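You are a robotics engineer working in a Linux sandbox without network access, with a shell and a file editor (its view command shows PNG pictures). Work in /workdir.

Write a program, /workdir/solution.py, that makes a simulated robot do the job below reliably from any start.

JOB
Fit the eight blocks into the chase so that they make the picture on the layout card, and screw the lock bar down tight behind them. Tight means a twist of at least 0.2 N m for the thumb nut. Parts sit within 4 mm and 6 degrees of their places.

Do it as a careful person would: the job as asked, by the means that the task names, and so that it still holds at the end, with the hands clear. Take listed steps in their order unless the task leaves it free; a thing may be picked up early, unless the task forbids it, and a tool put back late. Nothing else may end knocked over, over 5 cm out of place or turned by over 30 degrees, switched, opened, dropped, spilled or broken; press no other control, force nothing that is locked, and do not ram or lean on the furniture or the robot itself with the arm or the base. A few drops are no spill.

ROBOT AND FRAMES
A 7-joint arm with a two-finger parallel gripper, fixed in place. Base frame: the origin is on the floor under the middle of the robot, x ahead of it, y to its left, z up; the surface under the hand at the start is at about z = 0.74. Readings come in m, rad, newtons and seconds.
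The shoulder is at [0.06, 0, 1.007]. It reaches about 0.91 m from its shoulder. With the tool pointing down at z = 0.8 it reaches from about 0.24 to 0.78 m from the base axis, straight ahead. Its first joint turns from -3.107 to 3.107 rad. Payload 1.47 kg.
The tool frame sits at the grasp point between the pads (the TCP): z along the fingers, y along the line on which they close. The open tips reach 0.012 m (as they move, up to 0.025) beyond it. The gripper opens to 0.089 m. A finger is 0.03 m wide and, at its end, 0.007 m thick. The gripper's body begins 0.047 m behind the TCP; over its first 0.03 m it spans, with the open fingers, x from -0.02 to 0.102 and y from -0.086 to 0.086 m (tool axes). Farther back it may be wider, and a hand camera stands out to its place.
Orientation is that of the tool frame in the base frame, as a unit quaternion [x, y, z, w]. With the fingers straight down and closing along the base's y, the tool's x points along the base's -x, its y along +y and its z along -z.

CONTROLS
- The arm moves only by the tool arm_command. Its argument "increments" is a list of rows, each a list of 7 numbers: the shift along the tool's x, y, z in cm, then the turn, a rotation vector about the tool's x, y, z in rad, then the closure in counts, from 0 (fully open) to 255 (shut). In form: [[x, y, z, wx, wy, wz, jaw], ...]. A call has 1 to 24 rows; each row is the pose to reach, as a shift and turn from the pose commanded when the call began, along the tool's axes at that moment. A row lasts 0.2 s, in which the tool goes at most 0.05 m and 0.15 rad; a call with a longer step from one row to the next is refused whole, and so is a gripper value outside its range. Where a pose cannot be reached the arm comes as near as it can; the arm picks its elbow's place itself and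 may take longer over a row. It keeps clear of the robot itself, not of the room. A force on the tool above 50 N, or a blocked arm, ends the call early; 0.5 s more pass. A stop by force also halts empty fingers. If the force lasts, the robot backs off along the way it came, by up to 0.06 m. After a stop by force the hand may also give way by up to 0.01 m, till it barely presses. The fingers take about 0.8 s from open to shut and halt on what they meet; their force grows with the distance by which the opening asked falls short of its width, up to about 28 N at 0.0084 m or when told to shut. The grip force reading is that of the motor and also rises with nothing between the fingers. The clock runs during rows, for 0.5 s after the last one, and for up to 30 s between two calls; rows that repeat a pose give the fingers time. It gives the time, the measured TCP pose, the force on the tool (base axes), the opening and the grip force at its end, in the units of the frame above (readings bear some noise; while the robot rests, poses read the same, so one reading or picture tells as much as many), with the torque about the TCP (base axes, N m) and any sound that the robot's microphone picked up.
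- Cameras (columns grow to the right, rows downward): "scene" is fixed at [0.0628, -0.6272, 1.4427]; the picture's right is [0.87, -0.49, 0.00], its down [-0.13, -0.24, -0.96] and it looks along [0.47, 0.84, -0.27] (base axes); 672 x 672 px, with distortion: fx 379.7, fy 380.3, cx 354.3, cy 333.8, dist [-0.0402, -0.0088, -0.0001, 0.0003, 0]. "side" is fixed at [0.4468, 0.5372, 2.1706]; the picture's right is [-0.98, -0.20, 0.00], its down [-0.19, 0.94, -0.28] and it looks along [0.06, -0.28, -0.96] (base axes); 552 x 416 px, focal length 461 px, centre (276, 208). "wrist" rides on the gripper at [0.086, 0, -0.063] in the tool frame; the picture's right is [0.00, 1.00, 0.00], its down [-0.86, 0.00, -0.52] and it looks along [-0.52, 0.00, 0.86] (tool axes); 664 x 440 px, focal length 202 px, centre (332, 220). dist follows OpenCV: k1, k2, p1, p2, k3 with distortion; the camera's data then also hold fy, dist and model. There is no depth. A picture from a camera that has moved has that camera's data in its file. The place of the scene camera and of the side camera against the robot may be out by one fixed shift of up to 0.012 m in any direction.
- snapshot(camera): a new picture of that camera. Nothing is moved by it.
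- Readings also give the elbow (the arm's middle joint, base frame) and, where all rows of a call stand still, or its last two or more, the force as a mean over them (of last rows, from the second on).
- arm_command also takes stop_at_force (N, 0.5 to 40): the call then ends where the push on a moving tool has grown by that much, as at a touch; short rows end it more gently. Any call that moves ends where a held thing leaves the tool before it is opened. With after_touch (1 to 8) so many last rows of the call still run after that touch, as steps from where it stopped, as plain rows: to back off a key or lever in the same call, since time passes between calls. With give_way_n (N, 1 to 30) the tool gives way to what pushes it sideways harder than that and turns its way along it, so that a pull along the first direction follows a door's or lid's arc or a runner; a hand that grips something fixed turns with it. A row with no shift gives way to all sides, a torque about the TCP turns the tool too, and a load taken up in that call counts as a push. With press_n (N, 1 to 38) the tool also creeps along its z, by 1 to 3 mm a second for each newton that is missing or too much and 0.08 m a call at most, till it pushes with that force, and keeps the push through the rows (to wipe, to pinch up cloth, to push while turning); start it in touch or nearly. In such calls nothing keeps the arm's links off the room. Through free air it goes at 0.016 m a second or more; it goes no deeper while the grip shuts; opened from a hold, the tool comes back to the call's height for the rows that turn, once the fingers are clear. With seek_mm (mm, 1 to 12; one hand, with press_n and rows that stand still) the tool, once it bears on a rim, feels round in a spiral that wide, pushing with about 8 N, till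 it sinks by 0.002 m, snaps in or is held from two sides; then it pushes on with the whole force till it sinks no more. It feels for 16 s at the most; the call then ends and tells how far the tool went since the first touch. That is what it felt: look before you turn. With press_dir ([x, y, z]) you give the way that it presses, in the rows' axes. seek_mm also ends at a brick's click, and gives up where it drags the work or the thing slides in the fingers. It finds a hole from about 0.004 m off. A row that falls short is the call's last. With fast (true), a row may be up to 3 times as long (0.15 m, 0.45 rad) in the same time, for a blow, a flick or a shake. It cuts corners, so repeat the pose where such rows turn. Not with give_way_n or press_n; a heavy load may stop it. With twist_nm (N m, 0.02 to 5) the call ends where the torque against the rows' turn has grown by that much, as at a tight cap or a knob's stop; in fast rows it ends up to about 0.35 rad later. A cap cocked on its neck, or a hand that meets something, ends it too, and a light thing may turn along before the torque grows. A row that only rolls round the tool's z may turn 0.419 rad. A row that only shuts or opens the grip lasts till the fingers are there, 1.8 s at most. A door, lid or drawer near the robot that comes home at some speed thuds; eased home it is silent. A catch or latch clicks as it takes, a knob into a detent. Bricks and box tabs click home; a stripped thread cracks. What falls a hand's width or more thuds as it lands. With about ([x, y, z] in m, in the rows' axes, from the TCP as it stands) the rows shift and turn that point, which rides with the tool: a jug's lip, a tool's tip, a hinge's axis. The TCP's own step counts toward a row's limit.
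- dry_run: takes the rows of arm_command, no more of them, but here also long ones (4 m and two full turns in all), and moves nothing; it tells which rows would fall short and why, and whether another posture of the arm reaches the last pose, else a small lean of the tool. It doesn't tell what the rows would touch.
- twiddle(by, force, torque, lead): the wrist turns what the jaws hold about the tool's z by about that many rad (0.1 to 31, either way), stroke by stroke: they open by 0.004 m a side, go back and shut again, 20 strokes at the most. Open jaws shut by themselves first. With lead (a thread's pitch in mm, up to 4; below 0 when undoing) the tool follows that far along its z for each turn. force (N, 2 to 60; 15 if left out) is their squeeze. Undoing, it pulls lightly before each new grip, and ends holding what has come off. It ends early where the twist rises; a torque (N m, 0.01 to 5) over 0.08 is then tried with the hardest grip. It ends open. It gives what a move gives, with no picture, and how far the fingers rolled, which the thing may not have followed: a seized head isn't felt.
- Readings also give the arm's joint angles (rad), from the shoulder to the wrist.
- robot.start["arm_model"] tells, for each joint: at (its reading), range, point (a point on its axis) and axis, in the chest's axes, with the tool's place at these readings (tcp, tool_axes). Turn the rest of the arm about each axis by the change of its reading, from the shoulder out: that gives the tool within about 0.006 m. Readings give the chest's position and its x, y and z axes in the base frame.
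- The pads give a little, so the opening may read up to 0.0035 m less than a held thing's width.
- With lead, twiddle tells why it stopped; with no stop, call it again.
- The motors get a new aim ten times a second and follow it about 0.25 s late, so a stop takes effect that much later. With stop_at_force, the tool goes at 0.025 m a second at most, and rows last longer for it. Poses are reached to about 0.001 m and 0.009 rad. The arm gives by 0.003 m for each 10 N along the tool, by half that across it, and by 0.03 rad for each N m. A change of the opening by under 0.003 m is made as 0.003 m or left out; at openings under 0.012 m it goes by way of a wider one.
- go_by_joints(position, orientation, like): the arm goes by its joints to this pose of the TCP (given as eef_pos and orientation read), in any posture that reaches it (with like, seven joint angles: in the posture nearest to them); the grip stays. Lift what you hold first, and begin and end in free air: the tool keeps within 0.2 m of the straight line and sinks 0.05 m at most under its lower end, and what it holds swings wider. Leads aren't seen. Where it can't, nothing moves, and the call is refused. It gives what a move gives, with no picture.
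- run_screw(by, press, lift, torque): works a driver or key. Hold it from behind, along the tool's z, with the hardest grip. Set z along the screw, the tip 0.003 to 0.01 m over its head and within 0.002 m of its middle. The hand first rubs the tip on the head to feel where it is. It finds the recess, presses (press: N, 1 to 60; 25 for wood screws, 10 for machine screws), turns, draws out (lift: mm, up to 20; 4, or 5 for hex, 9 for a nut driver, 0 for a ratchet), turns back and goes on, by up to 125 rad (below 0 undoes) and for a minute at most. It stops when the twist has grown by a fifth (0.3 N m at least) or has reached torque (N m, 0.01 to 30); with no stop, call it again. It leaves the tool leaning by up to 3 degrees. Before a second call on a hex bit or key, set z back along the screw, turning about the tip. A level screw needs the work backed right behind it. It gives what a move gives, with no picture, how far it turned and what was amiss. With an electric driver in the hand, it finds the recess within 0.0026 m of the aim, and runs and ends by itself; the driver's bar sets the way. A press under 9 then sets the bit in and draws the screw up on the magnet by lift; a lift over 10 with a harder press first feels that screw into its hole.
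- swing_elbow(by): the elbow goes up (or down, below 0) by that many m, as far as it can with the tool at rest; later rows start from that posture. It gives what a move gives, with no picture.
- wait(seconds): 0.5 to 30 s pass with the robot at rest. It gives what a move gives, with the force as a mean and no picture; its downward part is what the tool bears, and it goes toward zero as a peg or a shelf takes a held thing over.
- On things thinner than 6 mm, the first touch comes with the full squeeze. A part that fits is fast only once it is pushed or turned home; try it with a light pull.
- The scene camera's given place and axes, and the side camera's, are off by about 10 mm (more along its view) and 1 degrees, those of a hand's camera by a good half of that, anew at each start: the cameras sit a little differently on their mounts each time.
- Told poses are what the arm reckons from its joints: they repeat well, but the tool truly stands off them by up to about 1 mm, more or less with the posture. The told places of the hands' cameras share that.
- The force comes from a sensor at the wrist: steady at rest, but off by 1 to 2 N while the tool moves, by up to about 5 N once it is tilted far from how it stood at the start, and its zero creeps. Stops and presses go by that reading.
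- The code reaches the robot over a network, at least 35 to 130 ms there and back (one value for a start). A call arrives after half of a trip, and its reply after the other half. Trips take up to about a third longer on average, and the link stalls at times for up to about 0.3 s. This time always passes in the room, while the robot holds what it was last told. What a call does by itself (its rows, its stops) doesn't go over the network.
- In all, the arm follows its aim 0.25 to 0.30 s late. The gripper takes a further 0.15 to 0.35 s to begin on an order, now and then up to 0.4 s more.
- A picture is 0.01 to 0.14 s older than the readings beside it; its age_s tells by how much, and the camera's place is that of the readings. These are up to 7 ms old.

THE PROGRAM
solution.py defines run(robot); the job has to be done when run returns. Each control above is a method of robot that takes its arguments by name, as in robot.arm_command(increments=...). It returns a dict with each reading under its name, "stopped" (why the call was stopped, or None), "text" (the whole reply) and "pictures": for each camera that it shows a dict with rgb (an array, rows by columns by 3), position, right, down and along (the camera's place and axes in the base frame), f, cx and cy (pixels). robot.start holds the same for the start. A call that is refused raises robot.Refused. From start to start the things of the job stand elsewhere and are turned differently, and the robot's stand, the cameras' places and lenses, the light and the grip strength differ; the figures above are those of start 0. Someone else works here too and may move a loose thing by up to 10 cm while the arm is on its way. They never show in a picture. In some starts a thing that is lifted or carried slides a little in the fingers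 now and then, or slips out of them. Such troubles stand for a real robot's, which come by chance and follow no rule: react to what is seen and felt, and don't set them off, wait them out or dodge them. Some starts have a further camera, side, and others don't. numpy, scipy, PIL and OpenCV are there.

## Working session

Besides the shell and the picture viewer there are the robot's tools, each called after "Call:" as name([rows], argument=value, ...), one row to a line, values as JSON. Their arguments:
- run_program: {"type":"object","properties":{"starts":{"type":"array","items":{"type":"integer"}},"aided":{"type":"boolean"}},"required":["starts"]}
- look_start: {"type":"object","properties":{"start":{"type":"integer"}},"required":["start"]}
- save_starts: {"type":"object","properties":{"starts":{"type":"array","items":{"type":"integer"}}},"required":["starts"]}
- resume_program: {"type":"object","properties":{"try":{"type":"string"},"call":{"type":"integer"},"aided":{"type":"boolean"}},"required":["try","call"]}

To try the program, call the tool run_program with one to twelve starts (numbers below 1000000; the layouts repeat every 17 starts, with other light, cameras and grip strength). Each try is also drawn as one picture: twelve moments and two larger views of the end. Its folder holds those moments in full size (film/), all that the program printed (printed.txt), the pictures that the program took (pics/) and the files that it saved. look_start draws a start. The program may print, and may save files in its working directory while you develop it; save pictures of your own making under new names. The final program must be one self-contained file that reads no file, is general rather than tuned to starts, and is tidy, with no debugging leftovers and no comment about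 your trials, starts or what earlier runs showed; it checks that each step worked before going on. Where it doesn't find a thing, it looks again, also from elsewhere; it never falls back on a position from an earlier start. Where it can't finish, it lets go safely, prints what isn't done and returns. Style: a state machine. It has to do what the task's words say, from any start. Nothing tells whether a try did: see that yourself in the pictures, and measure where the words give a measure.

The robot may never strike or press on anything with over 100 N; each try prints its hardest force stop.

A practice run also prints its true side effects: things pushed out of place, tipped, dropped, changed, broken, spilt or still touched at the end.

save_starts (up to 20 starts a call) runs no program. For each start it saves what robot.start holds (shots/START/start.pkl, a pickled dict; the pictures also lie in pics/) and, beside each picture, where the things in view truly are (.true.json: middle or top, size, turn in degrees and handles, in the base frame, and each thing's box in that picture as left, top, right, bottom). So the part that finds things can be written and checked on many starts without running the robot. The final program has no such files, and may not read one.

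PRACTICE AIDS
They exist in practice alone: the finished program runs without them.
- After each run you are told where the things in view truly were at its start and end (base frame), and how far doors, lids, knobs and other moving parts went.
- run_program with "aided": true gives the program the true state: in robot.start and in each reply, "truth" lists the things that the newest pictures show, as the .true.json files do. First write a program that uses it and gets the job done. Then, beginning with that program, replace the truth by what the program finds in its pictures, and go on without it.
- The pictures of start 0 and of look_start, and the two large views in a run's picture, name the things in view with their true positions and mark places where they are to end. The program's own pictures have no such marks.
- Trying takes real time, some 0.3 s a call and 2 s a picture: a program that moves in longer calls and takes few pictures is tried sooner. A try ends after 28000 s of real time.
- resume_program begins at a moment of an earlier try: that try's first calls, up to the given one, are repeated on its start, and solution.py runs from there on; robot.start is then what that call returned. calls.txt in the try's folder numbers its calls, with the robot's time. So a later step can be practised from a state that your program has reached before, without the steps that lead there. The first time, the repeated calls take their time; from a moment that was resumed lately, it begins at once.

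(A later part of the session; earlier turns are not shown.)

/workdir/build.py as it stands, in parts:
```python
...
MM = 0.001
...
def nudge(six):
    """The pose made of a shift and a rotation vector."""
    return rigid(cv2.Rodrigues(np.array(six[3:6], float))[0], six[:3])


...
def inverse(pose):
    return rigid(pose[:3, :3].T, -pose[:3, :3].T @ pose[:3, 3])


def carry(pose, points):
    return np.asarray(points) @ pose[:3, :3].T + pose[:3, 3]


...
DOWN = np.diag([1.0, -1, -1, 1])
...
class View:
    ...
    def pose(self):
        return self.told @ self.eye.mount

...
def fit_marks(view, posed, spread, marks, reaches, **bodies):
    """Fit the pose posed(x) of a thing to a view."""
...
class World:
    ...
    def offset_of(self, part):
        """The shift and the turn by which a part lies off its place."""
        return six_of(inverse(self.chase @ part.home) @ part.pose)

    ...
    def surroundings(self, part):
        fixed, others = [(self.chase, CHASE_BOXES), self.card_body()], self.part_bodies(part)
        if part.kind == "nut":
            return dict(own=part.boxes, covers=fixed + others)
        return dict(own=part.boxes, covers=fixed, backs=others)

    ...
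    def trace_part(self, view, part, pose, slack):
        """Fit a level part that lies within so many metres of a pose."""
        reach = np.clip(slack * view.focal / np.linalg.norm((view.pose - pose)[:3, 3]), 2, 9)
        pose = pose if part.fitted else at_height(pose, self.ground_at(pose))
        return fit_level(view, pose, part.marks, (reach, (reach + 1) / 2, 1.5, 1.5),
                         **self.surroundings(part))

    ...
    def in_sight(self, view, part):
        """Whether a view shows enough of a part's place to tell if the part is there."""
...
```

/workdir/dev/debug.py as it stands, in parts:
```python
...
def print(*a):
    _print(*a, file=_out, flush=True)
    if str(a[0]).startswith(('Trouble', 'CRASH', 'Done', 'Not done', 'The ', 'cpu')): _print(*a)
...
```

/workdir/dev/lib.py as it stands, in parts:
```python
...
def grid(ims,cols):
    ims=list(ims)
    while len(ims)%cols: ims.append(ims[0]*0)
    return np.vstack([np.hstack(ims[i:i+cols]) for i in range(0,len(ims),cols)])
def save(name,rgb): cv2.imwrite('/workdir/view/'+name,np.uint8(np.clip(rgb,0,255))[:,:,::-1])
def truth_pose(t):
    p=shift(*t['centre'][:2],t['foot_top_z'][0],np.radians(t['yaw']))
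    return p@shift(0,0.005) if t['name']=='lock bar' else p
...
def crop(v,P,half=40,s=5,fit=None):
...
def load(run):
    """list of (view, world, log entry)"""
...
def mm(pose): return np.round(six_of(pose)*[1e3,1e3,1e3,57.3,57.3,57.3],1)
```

```bash
cd /workdir/dev; python3 - <<'E'
from lib import *
ims=[]
for s in (18,21,27,33,26,30):
  V=load(f'016_start{s}')
  for i,v in enumerate(V):
    if v.tag=='recover' and V[i-1].tag in('grasp','bring','set_aside') and V[i-1].l['gap']<V[i-1].l['width']+.003:
        t=[t for t in v.truth if t['name'] in v.part.name]
        print(s,i,v.part.name,[(x['centre'],x['tilt'],x['foot_top_z']) for x in t],v.tool[:3,3])
        ims.append(cv2.resize(v.raw[20:340,132:532],None,fx=.8,fy=.8,interpolation=cv2.INTER_AREA))
V=load('016_start19')
for i,v in enumerate(V):
    if v.tag=='inspect' and 'zig' in v.part.name:
        f=v.w.trace_part(v,v.part,v.part.pose,4*MM);print(i,v.w.in_sight(v,v.part),f.agreement,v.w.offset_of(v.part),mm(inverse(v.part.pose)@f.pose));ims.append(crop(v,v.part.pose[:3,3],80,2,f)[64:])
V=load('016_start18')
for i,v in enumerate(V):
    if v.tag=='inspect' and 'hook' in v.part.name:
        f=v.w.trace_part(v,v.part,v.part.pose,4*MM);print(i,v.w.in_sight(v,v.part),f.agreement,v.w.offset_of(v.part),mm(inverse(v.part.pose)@f.pose));ims.append(crop(v,v.part.pose[:3,3],80,2,f)[64:])
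save('a.png',grid(ims,5))
v=load('016_start25')[-1];w=v.w
for p in w.parts[-2:]: print(p.pose[:3,3],mm(inverse(w.card)@p.pose),mm(inverse(w.chase)@p.pose))
E
```

```text
18 58 hook block [([0.457, -0.167, 0.752], 0, [0.74, 0.763])] [ 0.463 -0.168  0.84 ]
21 13 short block [([0.472, 0.189, 0.752], 0, [0.74, 0.763])] [0.466 0.233 0.839]
21 22 small square block [([0.529, 0.21, 0.752], 0, [0.74, 0.763])] [0.518 0.233 0.839]
21 31 corner block [([0.411, 0.465, 0.752], 0, [0.74, 0.763])] [0.403 0.462 0.839]
27 35 long block [([0.42, 0.176, 0.753], 90, [0.74, 0.765])] [0.427 0.081 0.841]
33 44 large square block [([0.109, 0.472, 0.752], 0, [0.74, 0.763])] [0.11 0.47 0.84]
33 68 large square block [([0.112, 0.472, 0.752], 0, [0.74, 0.763])] [0.11 0.47 0.84]
26 23 corner block [([0.405, 0.472, 0.758], 15, [0.74, 0.776])] [0.431 0.447 0.84 ]
30 56 hook block [([0.534, 0.177, 0.752], 0, [0.74, 0.763])] [0.551 0.171 0.841]
30 68 lock bar [([0.659, 0.226, 0.757], 0, [0.74, 0.774])] [0.635 0.293 0.84 ]
40 True 0.7614571092831962 [-0.    -0.002  0.001  0.     0.     0.002] [ 0.1  5.2 -1.   0.   0.   1. ]
41 True 0.48285785785785784 [0. 0. 0. 0. 0. 0.] [-0.9 -1.3 -0.1  0.   0.  -0.3]
63 True 0.7997076023391813 [-0.001  0.018 -0.     0.     0.    -0.003] [-0.4 -0.3  0.4  0.   0.   0. ]
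64 True 0.6653508771929825 [0. 0. 0. 0. 0. 0.] [ 0.2 -1.9  0.2  0.   0.  -0.3]
[0.666 0.33  0.74 ] [ 51.7 -83.9  -0.    0.   -0.   48.5] [-27.8 227.2 -10.    0.    0.   44.7]
[0.666 0.33  0.74 ] [ 51.7 -83.9  -0.    0.   -0.   47.8] [-27.8 227.2 -10.    0.    0.   44.1]
```

View /workdir/view/a.png

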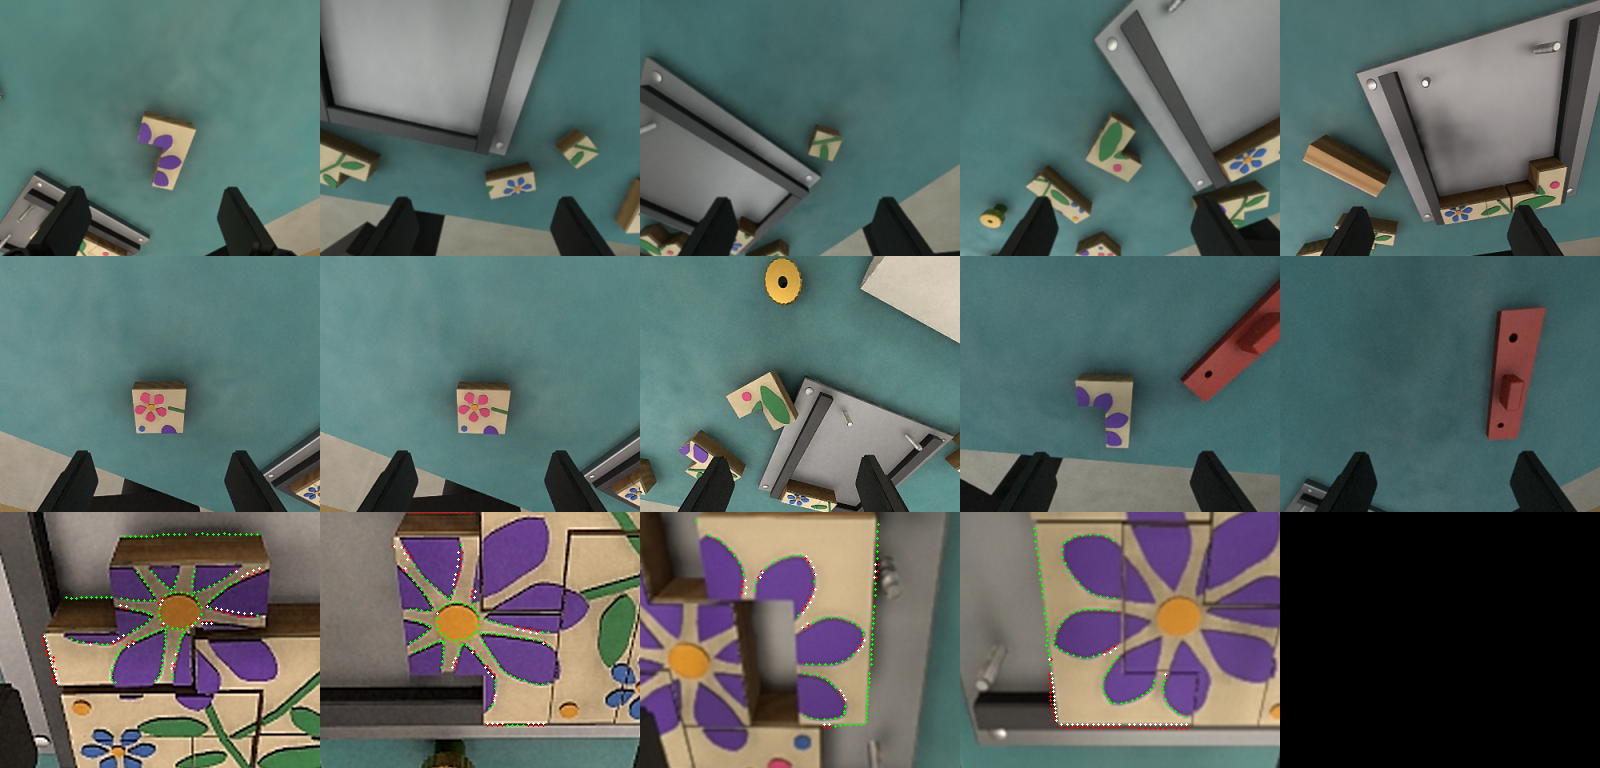

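```bash
cd /workdir; grep -h mount runs/016_*/dbg.txt; grep -A32 "grasp corner" runs/016_start18/dbg.txt | cut -c1-110; grep -A22 "grasp zig" runs/016_start19/dbg.txt | cut -c1-110 | head -22; cd dev;  python3 - <<'E'
from lib import *
V=load('016_start18');ims=[]
for i,v in enumerate(V):
    if v.part and 'corner' in v.part.name and v.tag in('grasp','bring'):
        t=[t for t in v.truth if t['name'] in v.part.name][0];p0=truth_pose(t)
        f=fit_marks(v,lambda x:p0@nudge(x),[.005]*3+[.1]*3,v.part.marks,(6,3,1.5,1.5),**v.w.surroundings(v.part))
        print(i,v.tag,t['tilt'],t['foot_top_z'],'true in tool',mm(inverse(v.tool@DOWN)@p0),'fit',mm(inverse(v.tool@DOWN)@f.pose),round(f.agreement,2),v.l['hold'] is not None and mm(DOWN@v.l['hold']))
        if len(ims)<3 and i>=24: ims.append(crop(v,carry(f.pose,[0,0,.02]),80,3,f))
v=V[64];f=v.w.trace_part(v,v.part,v.part.pose,4*MM);ims.append(crop(v,carry(f.pose,[0,0,.02]),80,3,f))
save('a.png',grid(ims,4))
E
```

```text
    mount [ 3.6  6.9 -1.4  0.3  0.2 -0.2] table 0.7402 card [-33.2 304.2 -10.   -0.   -0.  -19.7] missing []
    mount [ 2.4 -2.6 -2.8  0.4  0.4  0.1] table 0.7403 card [ 57.  248.2 -10.    0.   -0.    6.1] missing []
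    mount [-2.1  2.6  4.5  0.9 -0.4  0.2] table 0.7393 card [-93.  267.1 -10.    0.   -0.   15.9] missing []
    mount [ 4.3  0.1  2.1  0.4 -0.1 -0.4] table 0.7401 card [-73.9 314.3 -10.   -0.    0.   -3.8] missing []
    mount [ 4.8 -2.9 -4.6  0.  -0.2  0.6] table 0.7399 card [125.1 254.9 -10.   -0.   -0.    0.9] missing []
    mount [-0.6 -2.2  3.6  0.6  0.2  0.4] table 0.7410 card [  8.  289.6 -10.   -0.    0.  -12.5] missing []
    mount [-2.4  3.1  4.7  0.3  0.1  0.1] table 0.7403 card [ 63.5 304.4 -10.   -0.   -0.    3.9] missing []
    mount [-0.7  1.9 -0.1 -0.1 -0.1  0.2] table 0.7404 card [  5.3 184.1 -10.   -0.    0.    0.3] missing []
[170s #129 v23] grasp corner block w52 back0 aside0 [11.1  0.  35.   0.   0.  -0. ] q [ 0.2  0.2  0.4  2.3 -0.
    #131 arm_ [-228.6   68.1   25.4    0.3   -0.1   97.1] F[-0.5  0.   0.4] gap 65.5 
[179s #136 v25] bring corner block  
    hold True change [-1.1  0.1 -1.4 -0.   0.4 -0. ]
[183s #138 v26] seat_block corner block  q [-0.1 -0.2  0.1  2.7  0.1  0.6  1.5]
    #140 arm_ [ 1.3  2.2 12.9  0.1 -0.  -0. ] F[-0.4  0.1 -0.1] gap 51.7 
    #141 arm_ [-0.4  2.3 12.6  0.2 -0.1 -0. ] F[-0.3  0.  -0.2] gap 51.7 
    #142 arm_ [-0.6  2.4  6.6  0.1 -0.  -0. ] F[-0.8 -0.   0.3] gap 51.7 TOUCH
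Trouble: the corner block caught on the chase
[189s #142 v26] recover corner block  
[190s #143 v26] bring corner block  
    hold True change [-0.  0.  0.  0. -0.  0.]
[195s #150 v27] seat_block corner block  q [-0.1 -0.2  0.1  2.7  0.   0.6  1.5]
    #157 arm_ [ 0.8  2.6 13.3 -0.2  0.3 -0. ] F[-0.5  0.5 -0.2] gap 51.7 
    #158 arm_ [ 0.1  2.1 13.3 -0.2  0.3 -0. ] F[-0.5 -0.2 -0.3] gap 51.7 
    #159 arm_ [-0.9  2.4  6.2 -0.2  0.4 -0. ] F[-1.3 -0.1 -0.5] gap 51.7 TOUCH
Trouble: the corner block caught on the chase
[205s #159 v27] recover corner block  
[206s #160 v27] bring corner block  
    hold True change [ 0.  0.  0.  0. -0. -0.]
[207s #162 v28] seat_block corner block  q [-0.1 -0.2  0.2  2.7  0.   0.6  1.5]
    #169 arm_ [ 1.   2.7 13.1 -0.  -0.  -0.3] F[-0.6  0.   0. ] gap 51.7 
    #170 arm_ [ 0.2  2.1 13.4 -0.  -0.   0.1] F[-0.4  0.3  0.1] gap 51.7 
    #171 arm_ [-0.6  2.9  6.6 -0.  -0.   0.1] F[-0.9 -0.2  0.4] gap 51.7 TOUCH
Trouble: the corner block caught on the chase
[217s #171 v28] recover corner block  
[218s #172 v28] set_aside corner block  
    hold True change [ 0.  0.  0. -0.  0.  0.]
    #176 arm_ [123.7   1.1 -11.8   0.   -0.   67.3] F[-0.6  0.4  0.5] gap 51.7 TOUCH
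[230s #178 v29] approach corner block  
[236s #186 v30] grasp corner block w52 back0 aside0 [11.1  0.  35.   0.   0.  -0. ] q [-0.2 -0.1 -0.1  2.6 -0.
    #188 arm_ [128.4  12.7  24.6  -0.   -0.2  67.2] F[-0.7  0.2  0.1] gap 65.5 
[245s #193 v32] bring corner block  
    hold True change [-0.  0.  0. -0. -0.  0.]
[252s #200 v33] seat_block corner block  q [-0.1 -0.2  0.1  2.7  0.1  0.6  1.4]
    #204 arm_ [ 0.8  2.1 12.8 -0.2  0.2  0.3] F[-0.9 -0.   0. ] gap 51.7 
    #205 arm_ [-0.6  2.4 12.6  0.  -0.2 -0.3] F[-0.7  0.1 -0.3] gap 51.7 
    #206 arm_ [-0.   2.2  2.   0.  -0.2 -0.3] F[-0.4  0.  -0.3] gap 51.7 
    #207 arm_ [-0.3 -0.   2.3  0.2 -0.2 -0.3] F[-0.7  1.6 -0.7] gap 51.7 TOUCH
    #208 arm_ [-0.3 -0.1  2.3  0.  -0.2 -0.3] F[-0.6  0.9 -0.1] gap 51.7 
    #209 arm_ [ 0.  -0.1  1.8  0.  -0.2 -0.3] F[-1.  -0.  -0.1] gap 51.7 TOUCH
    #210 arm_ [-0.  -0.3  2.9  0.3 -0.2 -0.3] F[-2.   2.8  0.4] gap 51.7 
    #211 arm_ [ 0.1 -0.3  0.2  0.3 -0.2 -0.3] F[-0.1  2.8 -0.9] gap 51.7 TOUCH
[268s #213 v33] inspect corner block  
    offset [ 0.9 -0.4  0.2  0.   0.  -0.4]
[274s #221 v34] approach long block  
[279s #224 v35] grasp long block w78 back0 aside0 [ 0.   4.  28.8  0.   0.  90. ] q [ 0.4  0.4  0.4  2.1 -0.2 
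    #226 arm_ [-261.9   56.4   18.     0.     0.2   12.2] F[-0.4  0.2  0.3] gap 88.7 
[288s #232 v37] bring long block  
    hold True change [-0.1 -0.6 -0.3  0.3  0.  -0. ]
[293s #236 v38] seat_block long block  q [-0.1 -0.1  0.3  2.7  0.1  0.6  0.1]
    #240 arm_ [-0.2  2.2 13.2  0.   0.   0.3] F[-0.3 -0.1 -0.4] gap 77.5 
    #241 arm_ [ 0.4  2.8 13.   0.   0.   0.3] F[-0.6  0.3 -0.3] gap 77.5 
    #242 arm_ [0.7 2.2 2.2 0.  0.  0.3] F[-0.4  0.2  0. ] gap 77.5 
    #243 arm_ [ 0.1 -1.7  2.7  0.5 -0.   0.1] F[ 0.5  4.6 -0.8] gap 77.5 
    #244 arm_ [ 0.1 -1.8  2.6  0.4  0.1  0.1] F[-0.5  3.5  0. ] gap 77.5 
    #245 arm_ [-0.9 -1.6  2.7  0.2  0.1  0.1] F[-1.1  2.6 -0.8] gap 77.5 TOUCH
    #246 arm_ [-0.9 -1.7  2.8  0.   0.1  0.1] F[-0.4  1.9 -1.1] gap 77.5 TOUCH
    #247 arm_ [-1.1 -1.7 -0.3  0.   0.1  0.1] F[-0.9  0.5  0.8] gap 77.5 TOUCH
[309s #249 v38] inspect long block  
    offset [-1.  -0.9 -0.1  0.   0.   0.1]
[312s #252 v39] approach branch block  
[318s #260 v40] grasp branch block w78 back0 aside0 [ 0.  17.1 28.8  0.   0.  90. ] q [ 0.1 -0.3  0.6  2.8  0.
[286s #259 v37] grasp zigzag block w52 back0 aside0 [13. 17. 35.  0.  0. 90.] q [ 0.7  0.5 -0.4  1.8  0.3  0.9
    #261 arm_ [200.   52.4  24.8  -0.2   0.1 -63.5] F[ 0.6  0.1 -0.2] gap 65.7 
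[301s #276 v39] bring zigzag block  
    hold True change [-0. -0.  0. -0.  0. -0.]
[308s #279 v40] seat_block zigzag block  q [ 0.6  0.3  0.1  2.2 -0.1  0.7 -0. ]
    #286 arm_ [-1.4  2.4 13.2  0.   0.   0.1] F[ 0.2  0.4 -0.5] gap 51.6 
    #287 arm_ [ 0.8  2.7 12.9  0.   0.   0.1] F[ 0.2  0.1 -0.6] gap 51.6 
    #288 arm_ [0.5 2.5 1.6 0.  0.  0.1] F[ 0.1  0.1 -0.6] gap 51.6 
    #289 arm_ [ 0.2 -1.7  2.6  0.4  0.1  0.1] F[ 0.   4.2 -0.4] gap 51.6 
    #290 arm_ [ 0.2 -1.7  2.2  0.2  0.1  0.1] F[-0.3  3.   0.1] gap 51.6 
    #291 arm_ [-0.2 -1.8  2.7  0.1 -0.   0.1] F[ 0.5  3.  -1.2] gap 51.6 TOUCH
    #292 arm_ [-0.4 -1.9  3.4  0.7 -0.   0.1] F[ 1.3  7.4 -1. ] gap 51.6 
    #293 arm_ [-0.2 -1.7  1.1  0.5 -0.1  0.1] F[1.4 6.6 1.9] gap 51.6 
[327s #295 v40] inspect zigzag block  
    offset [-0.1  3.5  0.1  0.   0.   1.1]
[329s #298 v41] push_home zigzag block  
    #303 arm_ [-1.6 44.3 29.1 -0.2 -0.2 -0.1] F[0.2 0.4 0.2] gap 0.0 
    #304 arm_ [-1.9 37.6 30.4  0.1 -0.2  0. ] F[ 0.6  2.5 -1.1] gap 0.0 TOUCH
    #305 arm_ [-2.4 38.5 28.7 -0.1 -0.1  0. ] F[ 0.1  0.1 -0.4] gap 0.0 
[345s #307 v41] inspect zigzag block  
Trouble: the zigzag block is not where it was put
[347s #310 v42] recover zigzag block  
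23 grasp 0 [0.74, 0.763] true in tool [-11.4  -0.2 -35.5   0.1  -0.2   0.5] fit [-12.5   0.2 -36.    0.1   0.4   0. ] 0.94 False
24 grasp 0 [0.74, 0.764] true in tool [-11.7  -1.2 -35.7   0.1  -0.2  -0.5] fit [-12.8  -0.4 -36.   -0.1   0.4  -0.4] 0.94 False
25 bring 0 [0.785, 0.809] true in tool [-11.6  -0.3 -36.1  -0.1  -0.2  -0.8] fit [-13.2  -0.2 -37.   -0.3   0.3  -0.1] 0.9 [-12.2  -0.3 -35.6   0.1  -0.2  -0.4]
26 bring 1 [0.786, 0.81] true in tool [-11.7  -0.5 -36.2  -0.2   0.3  -0.8] fit [-13.1  -0.5 -37.   -0.7   0.3   0.1] 0.9 [-13.3  -0.2 -37.1   0.1   0.2  -0.4]
27 bring 1 [0.787, 0.811] true in tool [-12.1  -0.3 -36.1   0.3   0.5  -0.8] fit [-13.1  -0.6 -36.9  -0.6   0.    0.1] 0.91 [-13.3  -0.2 -37.1   0.1   0.2  -0.4]
30 grasp 0 [0.74, 0.763] true in tool [-12.1  -0.1 -35.2  -0.1  -0.2   0.3] fit [-12.4  -0.3 -35.4  -0.3   0.6  -0.1] 0.94 False
31 grasp 0 [0.74, 0.764] true in tool [-12.    0.  -35.1  -0.1  -0.2  -0.7] fit [-12.3  -0.  -35.3   0.2   0.6  -0.5] 0.91 False
32 bring 0 [0.785, 0.809] true in tool [-11.6  -0.4 -35.7   0.2  -0.4  -0.7] fit [-13.2  -0.6 -36.6  -0.8   0.2   0.3] 0.91 [-11.7  -0.1 -35.   -0.1  -0.2  -0.5]
```

View /workdir/view/a.png

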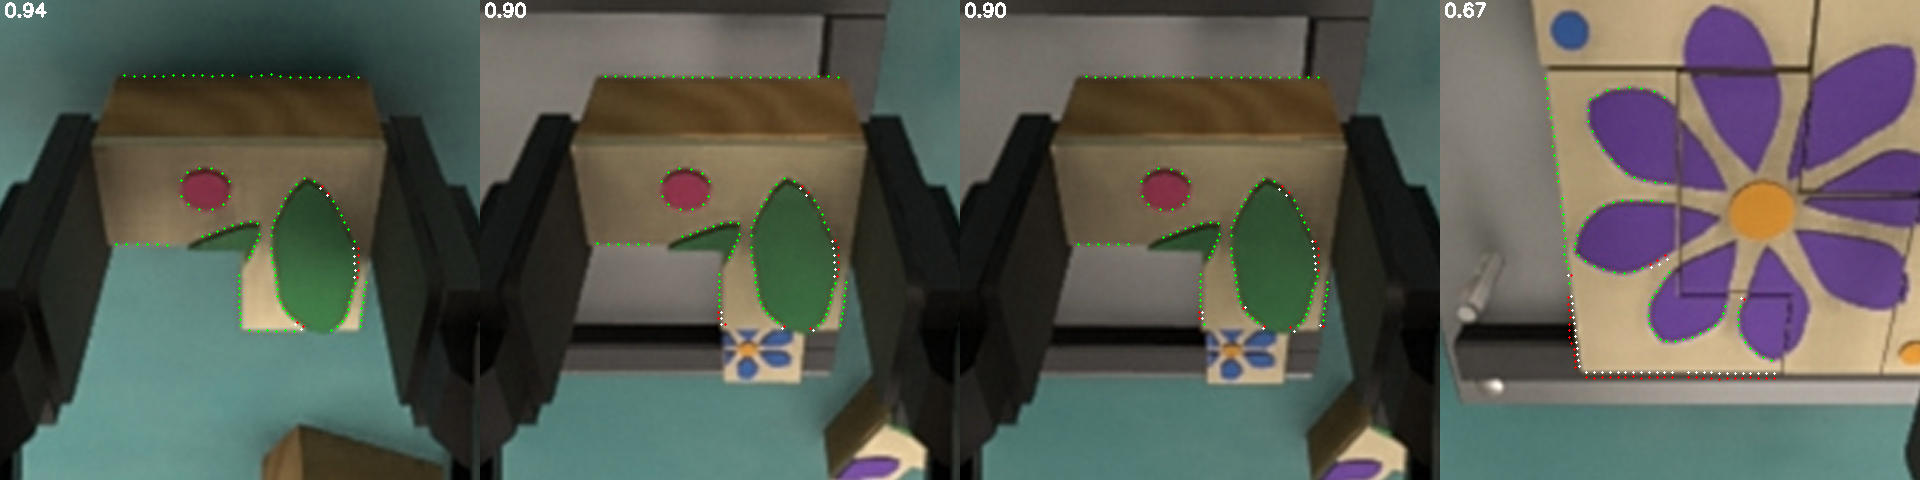

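```bash
cd /workdir && ls && ls src dev runs && wc -l src/*.py && cat src/10_head.py src/20_things.py
```

```text
build.py
dev
pics
runs
shots
solution.py
src
start0
view
dev:
base.py
cal_17.pkl
cal_19.pkl
cal_20.pkl
cal_22.pkl
cal_23.pkl
cal_24.pkl
cal_25.pkl
cal_26.pkl
cal_28.pkl
cal_29.pkl
cal_30.pkl
cal_31.pkl
cal_32.pkl
debug.py
e1.py
e2.py
e3.py
e4.py
ed.py
fitchase.py
fitpic.py
fitpic2.py
g1.pkl
geo.py
lib.py
m2.py
m3.py
m4.py
m5.py
m6.py
mk.sh
mont.py
mos.npy
poses1.pkl
res.py
sheet.py
t1.py
t2.py
t3.py
t4.py
t5.py
x1.py
x2.py
x3.py

runs:
002_start3
003_start1
004_start1
005_start1
006_start1
007_start17
007_start19
007_start22
008_start20
008_start23
008_start24
008_start25
008_start26
008_start28
008_start29
008_start30
008_start31
008_start32
009_start19
010_start19
011_start19
012_start19
013_start19
014_start19
015_start17
015_start22
015_start23
016_start18
016_start19
016_start21
016_start25
016_start26
016_start27
016_start30
016_start33

src:
10_head.py
20_things.py
30_view.py
40_world.py
50_arm.py
60_plan.py
70_job.py
  103 src/10_head.py
  349 src/20_things.py
  295 src/30_view.py
  191 src/40_world.py
  157 src/50_arm.py
  162 src/60_plan.py
  437 src/70_job.py
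 1694 total
"""Fit eight printing blocks into a chase and screw the lock bar down behind them.

Lengths are in metres and poses are 4 x 4 matrices. The chase frame has its origin on the
floor of the chase, at the middle of the closed end; y runs to the open end and z up.
"""
import itertools
from dataclasses import dataclass, replace
from functools import lru_cache

import cv2
import numpy as np
from scipy.ndimage import gaussian_filter1d
from scipy.spatial.transform import Rotation

MM = 0.001


class Trouble(Exception):
    """A step did not go as meant; the state machine looks again and goes on from there."""


# --------------------------------------------------------------------------- poses

def shift(x=0.0, y=0.0, z=0.0, yaw=0.0):
    c, s = np.cos(yaw), np.sin(yaw)
    return np.array([[c, -s, 0, x], [s, c, 0, y], [0, 0, 1, z], [0, 0, 0, 1.0]])


def rigid(axes, origin):
    pose = np.eye(4)
    pose[:3, :3], pose[:3, 3] = axes, origin
    return pose


def nudge(six):
    """The pose made of a shift and a rotation vector."""
    return rigid(cv2.Rodrigues(np.array(six[3:6], float))[0], six[:3])


def six_of(pose):
    return np.r_[pose[:3, 3], Rotation.from_matrix(pose[:3, :3]).as_rotvec()]


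def inverse(pose):
    return rigid(pose[:3, :3].T, -pose[:3, :3].T @ pose[:3, 3])


def carry(pose, points):
    return np.asarray(points) @ pose[:3, :3].T + pose[:3, 3]


def yaw_of(pose):
    return np.arctan2(pose[1, 0], pose[0, 0])


def tilt_of(pose):
    return np.arccos(np.clip(pose[2, 2], -1, 1))


def wrap(angle):
    return (angle + np.pi) % (2 * np.pi) - np.pi


def direction(angle):
    return np.stack([np.cos(angle), np.sin(angle)], -1)


def between(a, b, share):
    """The pose a share of the straight way from a to b."""
    return a @ nudge(share * six_of(inverse(a) @ b))


def raised(pose, by):
    return shift(z=by) @ pose


def at_height(pose, z):
    return raised(pose, z - pose[2, 3])


def apart(a, b):
    """Level distance between two poses."""
    return np.linalg.norm(a[:2, 3] - b[:2, 3])


def box_edges(box, spacing):
    """Points along the twelve edges of a box."""
    points = []
    for axis in range(3):
        spans = list(box)
        spans[axis] = np.linspace(*box[axis], int((box[axis, 1] - box[axis, 0]) / spacing) + 2)
        points.append(np.stack(np.meshgrid(*spans), -1).reshape(-1, 3))
    return np.vstack(points)


def box_distance(points, boxes):
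    """Distance of each point from each box ((x0, x1), (y0, y1), ...); below 0 inside it."""
    out = np.maximum(boxes[..., 0] - points[:, None], points[:, None] - boxes[..., 1])
    return np.linalg.norm(np.maximum(out, 0), axis=-1) + np.minimum(out.max(-1), 0)


def mm_boxes(*boxes):
    return np.array(boxes, float) * MM


# --------------------------------------------------------------------------- the things

TABLE = 0.74
CELL = 26 * MM
UNDERSIZE = 0.2 * MM
BLOCK_TOP = 21.9 * MM
RELIEF_TOP = 23.3 * MM
BAR_TOP = 12 * MM
NUT_TOP = 23 * MM
NUT_WIDTH = 25.6 * MM
PLATE = 10 * MM
WALL_TOP = 10 * MM
INNER = 65.6 * MM
STUD_TOP = 24 * MM
STUDS = np.array([[-44, 153.2], [44, 153.2]]) * MM

PLATE_BOXES = mm_boxes(((-99.5, 99.5), (-15.8, 173), (-10, 0)))
WALL_BOXES = mm_boxes(((-79.6, -65.6), (-14, 165), (0, 10)), ((65.6, 79.6), (-14, 165), (0, 10)),
                      ((-79.6, 79.6), (-14, 0), (0, 10)))
STUD_BOXES = mm_boxes(*[((x - 3, x + 3), (y - 3, y + 3), (0, 24)) for x, y in STUDS / MM])
BOLT_BOXES = mm_boxes(*[((x - 5, x + 5), (y - 5, y + 5), (0, 3))
                        for x in (-89, 89) for y in (-5, 162)])
CHASE_BOXES = np.vstack([PLATE_BOXES, WALL_BOXES, STUD_BOXES, BOLT_BOXES])

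# The card's frame lies at the middle of its lower edge; its face leans back from there.
CARD_FACE = nudge([0, 0, 0, np.radians(62), 0, 0])
CARD_BOXES = mm_boxes(((-210, 210), (0, 300), (-20, 0)), ((-210, 210), (70, 250), (-45, 0)),
                      ((-210, 210), (85, 180), (-100, 0)), ((-210, 210), (85, 115), (-170, 0)))

# The forme as the layout card draws it, with the lock bar at the top.
LAYOUT = ("HHHQQ",
          "HZZQQ",
          "ZZBBB",
          "LLLBC",
          "SSTCC")

# Its picture, in millimetres and degrees.
# Flower: ink, middle, radii of heart, petal root and petal tip, half width, petal directions.
FLOWERS = (("purple", (-17.1, 86.1), 7.1, 9.7, 42.8, 8.7,
            (14.5, 56.2, 103.4, 147.4, 188.7, 236.0, 278.7, 322.7)),
           ("pink", (46, 112), 3.5, 4.6, 16.9, 5.1, (26.6, 103.4, 174.6, 242.9, 317.5)),
           ("blue", (-45, 18), 3.0, 4.2, 15.9, 3.8, (2.0, 58.4, 121.2, 179.6, 241.0, 299.7)))
DOTS = (("blue", (20, 123), 3.5), ("orange", (-57, 45), 3.5), ("pink", (55, 32), 4.5))
LEAVES = (((-35.2, 33.6), (-6.4, 32.6), 5.6), ((-20.3, 7.3), (3.1, 14.8), 4.4),
          ((12.2, 8.4), (56.7, 14.1), 8.2), ((24.7, 42.1), (45.5, 22.5), 5.4),
          ((39.1, 61.8), (60.3, 73.8), 4.7))
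STEMS = (((12.8, 2.2), (-0.9, 27.4), (-7.1, 45.2)),
         ((2.8, 25.0), (20.3, 40.0), (35.9, 61.8), (45.3, 95.2)))
PETAL = ((0, 0.06), (0.25, 0.57), (0.5, 0.96), (0.68, 0.98), (0.82, 0.81), (0.93, 0.52), (1, 0.07))
LEAF = ((0, 0.12), (0.15, 0.68), (0.32, 0.93), (0.5, 1), (0.68, 0.96), (0.85, 0.67), (1, 0.13))

# Colours as they look once the camera is balanced on the table top.
PAINTS = {"table": (70, 120, 120), "cream": (183, 187, 155), "wood": (80, 72, 48),
          "purple": (93, 71, 153), "pink": (185, 90, 130), "blue": (58, 108, 170),
          "green": (60, 124, 76), "orange": (185, 145, 55), "red": (153, 73, 64),
          "steel": (150, 170, 175), "dark": (52, 60, 62), "paper": (185, 205, 193),
          "brass": (115, 100, 41), "gleam": (215, 215, 115)}


def blade(root, tip, half_width, profile):
    """The anticlockwise outline of a petal, leaf or piece of stem."""
    axis = np.subtract(tip, root)
    along, width = np.array(profile).T[:, :, None]
    aside = width * half_width * np.array([-axis[1], axis[0]]) / np.linalg.norm(axis)
    return np.vstack([root + along * axis - aside, (root + along * axis + aside)[::-1]])


def disc(middle, radius, count=12):
    return middle + radius * direction(np.arange(count) * 2 * np.pi / count)


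def make_picture():
    """The picture as (ink, outline in the chase frame) pairs."""
    shapes = [(ink, disc(middle, radius)) for ink, middle, radius in DOTS]
    for ink, middle, heart, root, tip, half_width, angles in FLOWERS:
        shapes.append(("orange", disc(middle, heart)))
        shapes += [(ink, blade(middle + root * way, middle + tip * way, half_width, PETAL))
                   for way in direction(np.radians(angles))]
    shapes += [("green", blade(*leaf, LEAF)) for leaf in LEAVES]
    shapes += [("green", blade(start, end, 1.6, ((0, 1), (1, 1))))
               for stem in STEMS for start, end in zip(stem, stem[1:])]
    return [(ink, outline * MM) for ink, outline in shapes]


PICTURE = make_picture()


def ink_at(points, margin=0.0):
    """The paint that the picture has at, or within a margin of, points of the chase frame."""
    paints = np.full(len(points), "cream", object)
    for ink, outline in PICTURE:
        contour = np.float32(outline / MM)
        paints[[cv2.pointPolygonTest(contour, point, True) > -margin / MM
                for point in (points[:, :2] / MM).tolist()]] = ink
    return paints


# --------------------------------------------------------------------------- how things look
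# A mark is a point on an edge of a thing. Its colour channel drops where the edge is crossed
# outward. An upright wall shows its foot when it faces the camera and its top when it does not;
# a height of NaN leaves the mark out in that case. A rim borders on what lies behind the thing.
# A pattern lists, for a thing seen from above, (weight, points, paints expected there).

MARK = np.dtype([("point", float, 3), ("foot", float), ("along", float, 3),
                 ("outward", float, 3), ("channel", float, 3), ("rim", bool)])
WARMTH = np.array([1.0, 0.0, -1.0])
REDNESS = np.array([1.0, -0.8, 0.0])
UNTEAL = np.array([1.0, -0.5, -0.5])
DARKNESS = -np.ones(3) / 3
ANY_CONTRAST = np.zeros(3)
SURROUND = ("table", "wood", "dark", "steel")


def line_marks(start, end, top, foot, channel, rim=True, spacing=2 * MM):
    """Marks on a level edge that has the thing on its left."""
    way = np.subtract(end, start)
    length = np.linalg.norm(way)
    marks = np.zeros(int(round(length / spacing)), MARK)
    share = (np.arange(len(marks))[:, None] + 0.5) / max(len(marks), 1)
    marks["point"][:, :2], marks["point"][:, 2] = start + share * way, top
    marks["along"], marks["outward"] = np.r_[way, 0] / length, np.r_[way[1], -way[0], 0] / length
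    marks["foot"], marks["channel"], marks["rim"] = foot, channel, rim
    return marks


def loop_marks(outline, *rest, **options):
    return np.concatenate([line_marks(start, end, *rest, **options)
                           for start, end in zip(outline, np.roll(outline, -1, 0))])


def lattice(x, y, spacing):
    """Points that fill a rectangle."""
    x, y = (np.linspace(*span, max(1, int(round((span[1] - span[0]) / spacing)) + 1))
            for span in (x, y))
    return np.stack(np.meshgrid(x, y), -1).reshape(-1, 2)


def chase_marks():
    edges = [((-60, -0.2), (60, -0.2), np.nan, 0, DARKNESS, -1),
             ((-60, -13.7), (60, -13.7), WALL_TOP, np.nan, UNTEAL, 1),
             ((-35, 173), (35, 173), 0, np.nan, UNTEAL, -1)]
    for side in (-1, 1):
        edges += [((side * 99.4, -10), (side * 99.4, 168), 0, np.nan, UNTEAL, side),
                  ((side * 79.4, 15), (side * 79.4, 145), WALL_TOP, 0, DARKNESS, side),
                  ((side * 65.8, 8), (side * 65.8, 160), np.nan, 0, DARKNESS, -side)]
    return np.concatenate([line_marks(*np.array([a, b])[::way] * MM, *rest, spacing=4 * MM)
                           for a, b, *rest, way in edges])


def card_marks():
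    """The lower part of the card's outline, in the frame of its face."""
    outline = np.array([[-0.21, 0.05], [-0.21, 0], [0.21, 0], [0.21, 0.05]])
    return np.concatenate([line_marks(start, end, 0, 0, np.array([1.0, -0.3, -0.3]),
                                      spacing=np.linalg.norm(end - start) / 20)
                           for start, end in zip(outline, outline[1:])])


def strips(*rectangles, spacing):
    return np.vstack([lattice(x, y, spacing) for x, y in rectangles]) * MM


CHASE_MARKS = chase_marks()
CARD_MARKS = card_marks()
CHASE_PATTERN = [
    (2, strips(((-73, -73), (0, 155)), ((73, 73), (0, 155)), ((-60, 60), (-7, -7)), spacing=10),
     ("dark",)),
    (1, strips(((-52, 52), (15, 135)), ((-90, -90), (10, 150)), ((90, 90), (10, 150)),
               spacing=25), ("steel", "paper")),
    (1, strips(((-52, 52), (166, 166)), spacing=10), ("steel", "paper")),
    (2, strips(((-110, -110), (-10, 170)), ((110, 110), (-10, 170)), ((-90, 90), (-27, -27)),
               ((-90, 90), (184, 184)), spacing=15), ("table",))]
CARD_PATTERN = [
    (2, strips(((-200, 200), (8, 8)), spacing=12), ("paper", "steel", "cream")),
    (1, strips(((-200, 200), (-10, -10)), spacing=12), ("table",)),
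    (1, strips(((-250, -226), (4, 4)), ((226, 250), (4, 4)), spacing=6), ("table",))]


@dataclass(eq=False)
class Part:
    """A loose part. Its own frame has the origin under it and the chase's axes when home."""
    name: str
    kind: str
    home: np.ndarray
    boxes: np.ndarray
    marks: np.ndarray
    pattern: list
    face: float
    pose: np.ndarray = None
    fitted: bool = False
    tight: bool = False
    tries: int = 0


def footprint_distance(points, boxes):
    return box_distance(points[:, :2], boxes[:, :2]).min(1)


def surround(boxes):
    """Points a little way outside a thing's footprint."""
    span = np.stack([boxes[:, :2, 0].min(0) - 4 * MM, boxes[:, :2, 1].max(0) + 4 * MM], 1)
    points = lattice(*span, 4.5 * MM)
    return points[np.abs(footprint_distance(points, boxes) - 4.5 * MM) < 2.3 * MM]


def make_block(letter, name):
    cells = {(column, 4 - row) for row, line in enumerate(LAYOUT)
             for column, mark in enumerate(line) if mark == letter}
    middle = (np.min(list(cells), 0) + np.max(list(cells), 0)) / 2
    home = shift((middle[0] - 2) * CELL, (middle[1] + 0.5) * CELL)
    boxes, rim = [], []
    for cell in sorted(cells):
        centre = (cell - middle) * CELL
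        box = np.vstack([centre[:, None] + CELL * np.array([-0.5, 0.5]), [0, BLOCK_TOP]])
        for axis, sign in ((0, -1), (0, 1), (1, -1), (1, 1)):
            normal = np.eye(2, dtype=int)[axis] * sign
            if tuple(cell + normal) not in cells:
                box[axis, (sign + 1) // 2] -= sign * UNDERSIZE
                side = centre + normal * (CELL / 2 - UNDERSIZE)
                half = np.array([-normal[1], normal[0]]) * (CELL / 2 - MM)
                rim.append(line_marks(side - half, side + half, BLOCK_TOP, 0, WARMTH))
        boxes.append(box)
    boxes, rim = np.array(boxes), np.concatenate(rim)
    rim["point"][ink_at(carry(home, rim["point"]), 2 * MM) != "cream", 2] = np.nan
    inked = []
    for ink, outline in PICTURE:
        channel = np.subtract(PAINTS[ink], PAINTS["cream"])
        inked.append(loop_marks(outline - home[:2, 3], RELIEF_TOP, BLOCK_TOP,
                                channel / np.linalg.norm(channel), rim=False))
    inked = np.concatenate(inked)
    for offset in disc(np.zeros(2), 1.8 * MM, 4):
        inked = inked[footprint_distance(inked["point"][:, :2] + offset, boxes) <= 0]
    face = np.vstack([lattice(*box[:2] + [2.5 * MM, -2.5 * MM], 4 * MM) for box in boxes])
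    paints = ink_at(face + home[:2, 3])
    pattern = [(np.mean(paints == paint), face[paints == paint], (paint,))
               for paint in sorted(set(paints))] + [(0.5, surround(boxes), SURROUND)]
    return Part(name, "block", home, boxes, np.concatenate([rim, inked]), pattern, BLOCK_TOP)


def make_bar():
    boxes = mm_boxes(((-64, 64), (-22, 12), (0, 12)), ((-15, 15), (-6, 6), (12, 34)))
    outline = np.array([[-64, -22], [64, -22], [64, 12], [-64, 12]]) * MM
    holes = STUDS * [1, 0]
    marks = [loop_marks(outline, BAR_TOP, 0, REDNESS, spacing=3 * MM)]
    marks += [loop_marks(disc(hole, 3.5 * MM, 16)[::-1], BAR_TOP, BAR_TOP, REDNESS, rim=False)
              for hole in holes]
    pattern = [(2, strips(((-60, 60), (-18, 8)), spacing=8), ("red",)),
               (1, surround(boxes), SURROUND)]
    return Part("lock bar", "bar", shift(0, STUDS[0, 1]), boxes, np.concatenate(marks), pattern,
                BAR_TOP)


def make_nut(name, stud):
    boxes = mm_boxes(((-12.5, 12.5), (-5, 5), (13, 22)), ((-5, 5), (-12.5, 12.5), (13, 22)),
                     ((-9.5, 9.5), (-9.5, 9.5), (13, 22)), ((-6, 6), (-6, 6), (0, 13)))
    middle = np.zeros(2)
    marks = [loop_marks(disc(middle, 12.35 * MM, 40), NUT_TOP, np.nan, ANY_CONTRAST),
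             loop_marks(disc(middle, 7.6 * MM, 30), np.nan, 0, ANY_CONTRAST),
             loop_marks(disc(middle, 3.1 * MM, 16)[::-1], NUT_TOP, NUT_TOP, -DARKNESS, rim=False,
                        spacing=MM)]
    top = np.vstack([disc(middle, 6.5 * MM), disc(middle, 9.5 * MM)])
    brassy = ("brass", "gleam", "orange", "cream", "wood")
    pattern = [(1, top, brassy + ("paper", "steel")), (0.5, top, brassy),
               (1, disc(middle, 17 * MM, 20), ("table", "dark", "red"))]
    return Part(name, "nut", shift(*stud, BAR_TOP), boxes, np.concatenate(marks), pattern, NUT_TOP)


def make_parts():
    """All the parts, in the order in which they go in."""
    names = (("S", "short block"), ("T", "small square block"), ("C", "corner block"),
             ("L", "long block"), ("B", "branch block"), ("Z", "zigzag block"),
             ("Q", "large square block"), ("H", "hook block"))
    return ([make_block(*entry) for entry in names]
            + [make_bar(), make_nut("left thumb nut", STUDS[0]),
               make_nut("right thumb nut", STUDS[1])])


# --------------------------------------------------------------------------- the gripper

FULL_GAP = 0.0888
DOWN = np.diag([1.0, -1, -1, 1])
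PALM_BOXES = mm_boxes(((-38, 38), (-60, 60), (-180, -47)), ((-52, 52), (-52, 52), (-320, -150)))
CAMERA_BOXES = mm_boxes(((40, 105), (-24, 24), (-110, -47)), ((30, 95), (-14, 14), (-190, -100)))


def tip_reach(gap):
    """How far the finger tips stand beyond the TCP: the fingers swing on parallel links."""
    return np.sqrt(0.055 ** 2 - (gap / 2 - 0.009) ** 2) - 0.0299


def finger_boxes(gap):
    tip = tip_reach(gap)
    return np.array([[[-0.015, 0.015], sorted([side * gap / 2, side * (gap / 2 + thick)]),
                      [tip - start, tip - end]] for side in (-1, 1)
                     for thick, start, end in ((0.007, 0.008, 0.0), (0.0127, 0.045, 0.0075),
                                               (0.036, 0.08, 0.04))])


@lru_cache(maxsize=None)
def hand_points(gap_mm):
    """Points on the outside of the whole hand, close together on the finger tips."""
    knuckles = 63 + 0.27 * gap_mm
    boxes = np.vstack([finger_boxes(gap_mm * MM), PALM_BOXES, CAMERA_BOXES,
                       mm_boxes(((-20, 20), (-knuckles, knuckles), (-110, -47)))])
    return np.vstack([box_edges(box, 4 * MM if box[2, 1] > 0.01 else 0.025) for box in boxes])


def tips_at(point, yaw, gap, lean=0.0):
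    """The tool pose that puts the finger tips at a point, with the camera on the side of yaw."""
    return shift(*point, yaw) @ nudge([0, 0, 0, 0, lean, 0]) @ DOWN @ shift(z=-tip_reach(gap))


@dataclass
class Grip:
    """A way to hold a part: the tool's pose in the part's frame and the gap when shut."""
    tool: np.ndarray
    width: float
    cost: float
    opening: float = 0.0
    set_back: float = 0.0


def pinches(boxes):
    """The (middle, camera side, width, cost) of pinches on two opposite walls of some boxes."""
    balance = boxes[:, :2].mean((0, 2))
    for axis in (0, 1):
        across, along = boxes[:, axis], boxes[:, 1 - axis]
        for place in np.arange(along.mean(1).min() - 6 * MM, along.mean(1).max() + 7 * MM, 2 * MM):
            near = (along[:, 0] < place + 17 * MM) & (along[:, 1] > place - 17 * MM)
            low, high = across[near].min(), across[near].max()
            pad = place + np.arange(-14.5, 15) * MM
            under = (along[:, :1] <= pad) & (pad <= along[:, 1:])
            faced = (under[across[:, 0] < low + MM].any(0) & under[across[:, 1] > high - MM].any(0))
            if faced.sum() >= min(19, np.ptp(along) / MM - 1):
                middle = np.roll([(low + high) / 2, place], axis)
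                cost = 0.3 * abs(place - balance[1 - axis]) + (30 - faced.sum()) * MM
                for side in (0.5, 1.5):
                    yield middle, (side + axis / 2) * np.pi, high - low, cost


def grips_of(part, leans=(0.0,)):
    if part.kind == "nut":
        ways = [((0, 0), yaw, NUT_WIDTH, 0.0) for yaw in np.arange(24) * np.pi / 12]
    else:
        ways = list(pinches(part.boxes if part.kind == "block" else part.boxes[1:]))
    height = {"block": 12.5, "bar": 19, "nut": 8}[part.kind] * MM
    return [Grip(tips_at([*middle, height], yaw, width, lean), width, cost + 0.1 * abs(lean))
            for middle, yaw, width, cost in ways for lean in leans]
```

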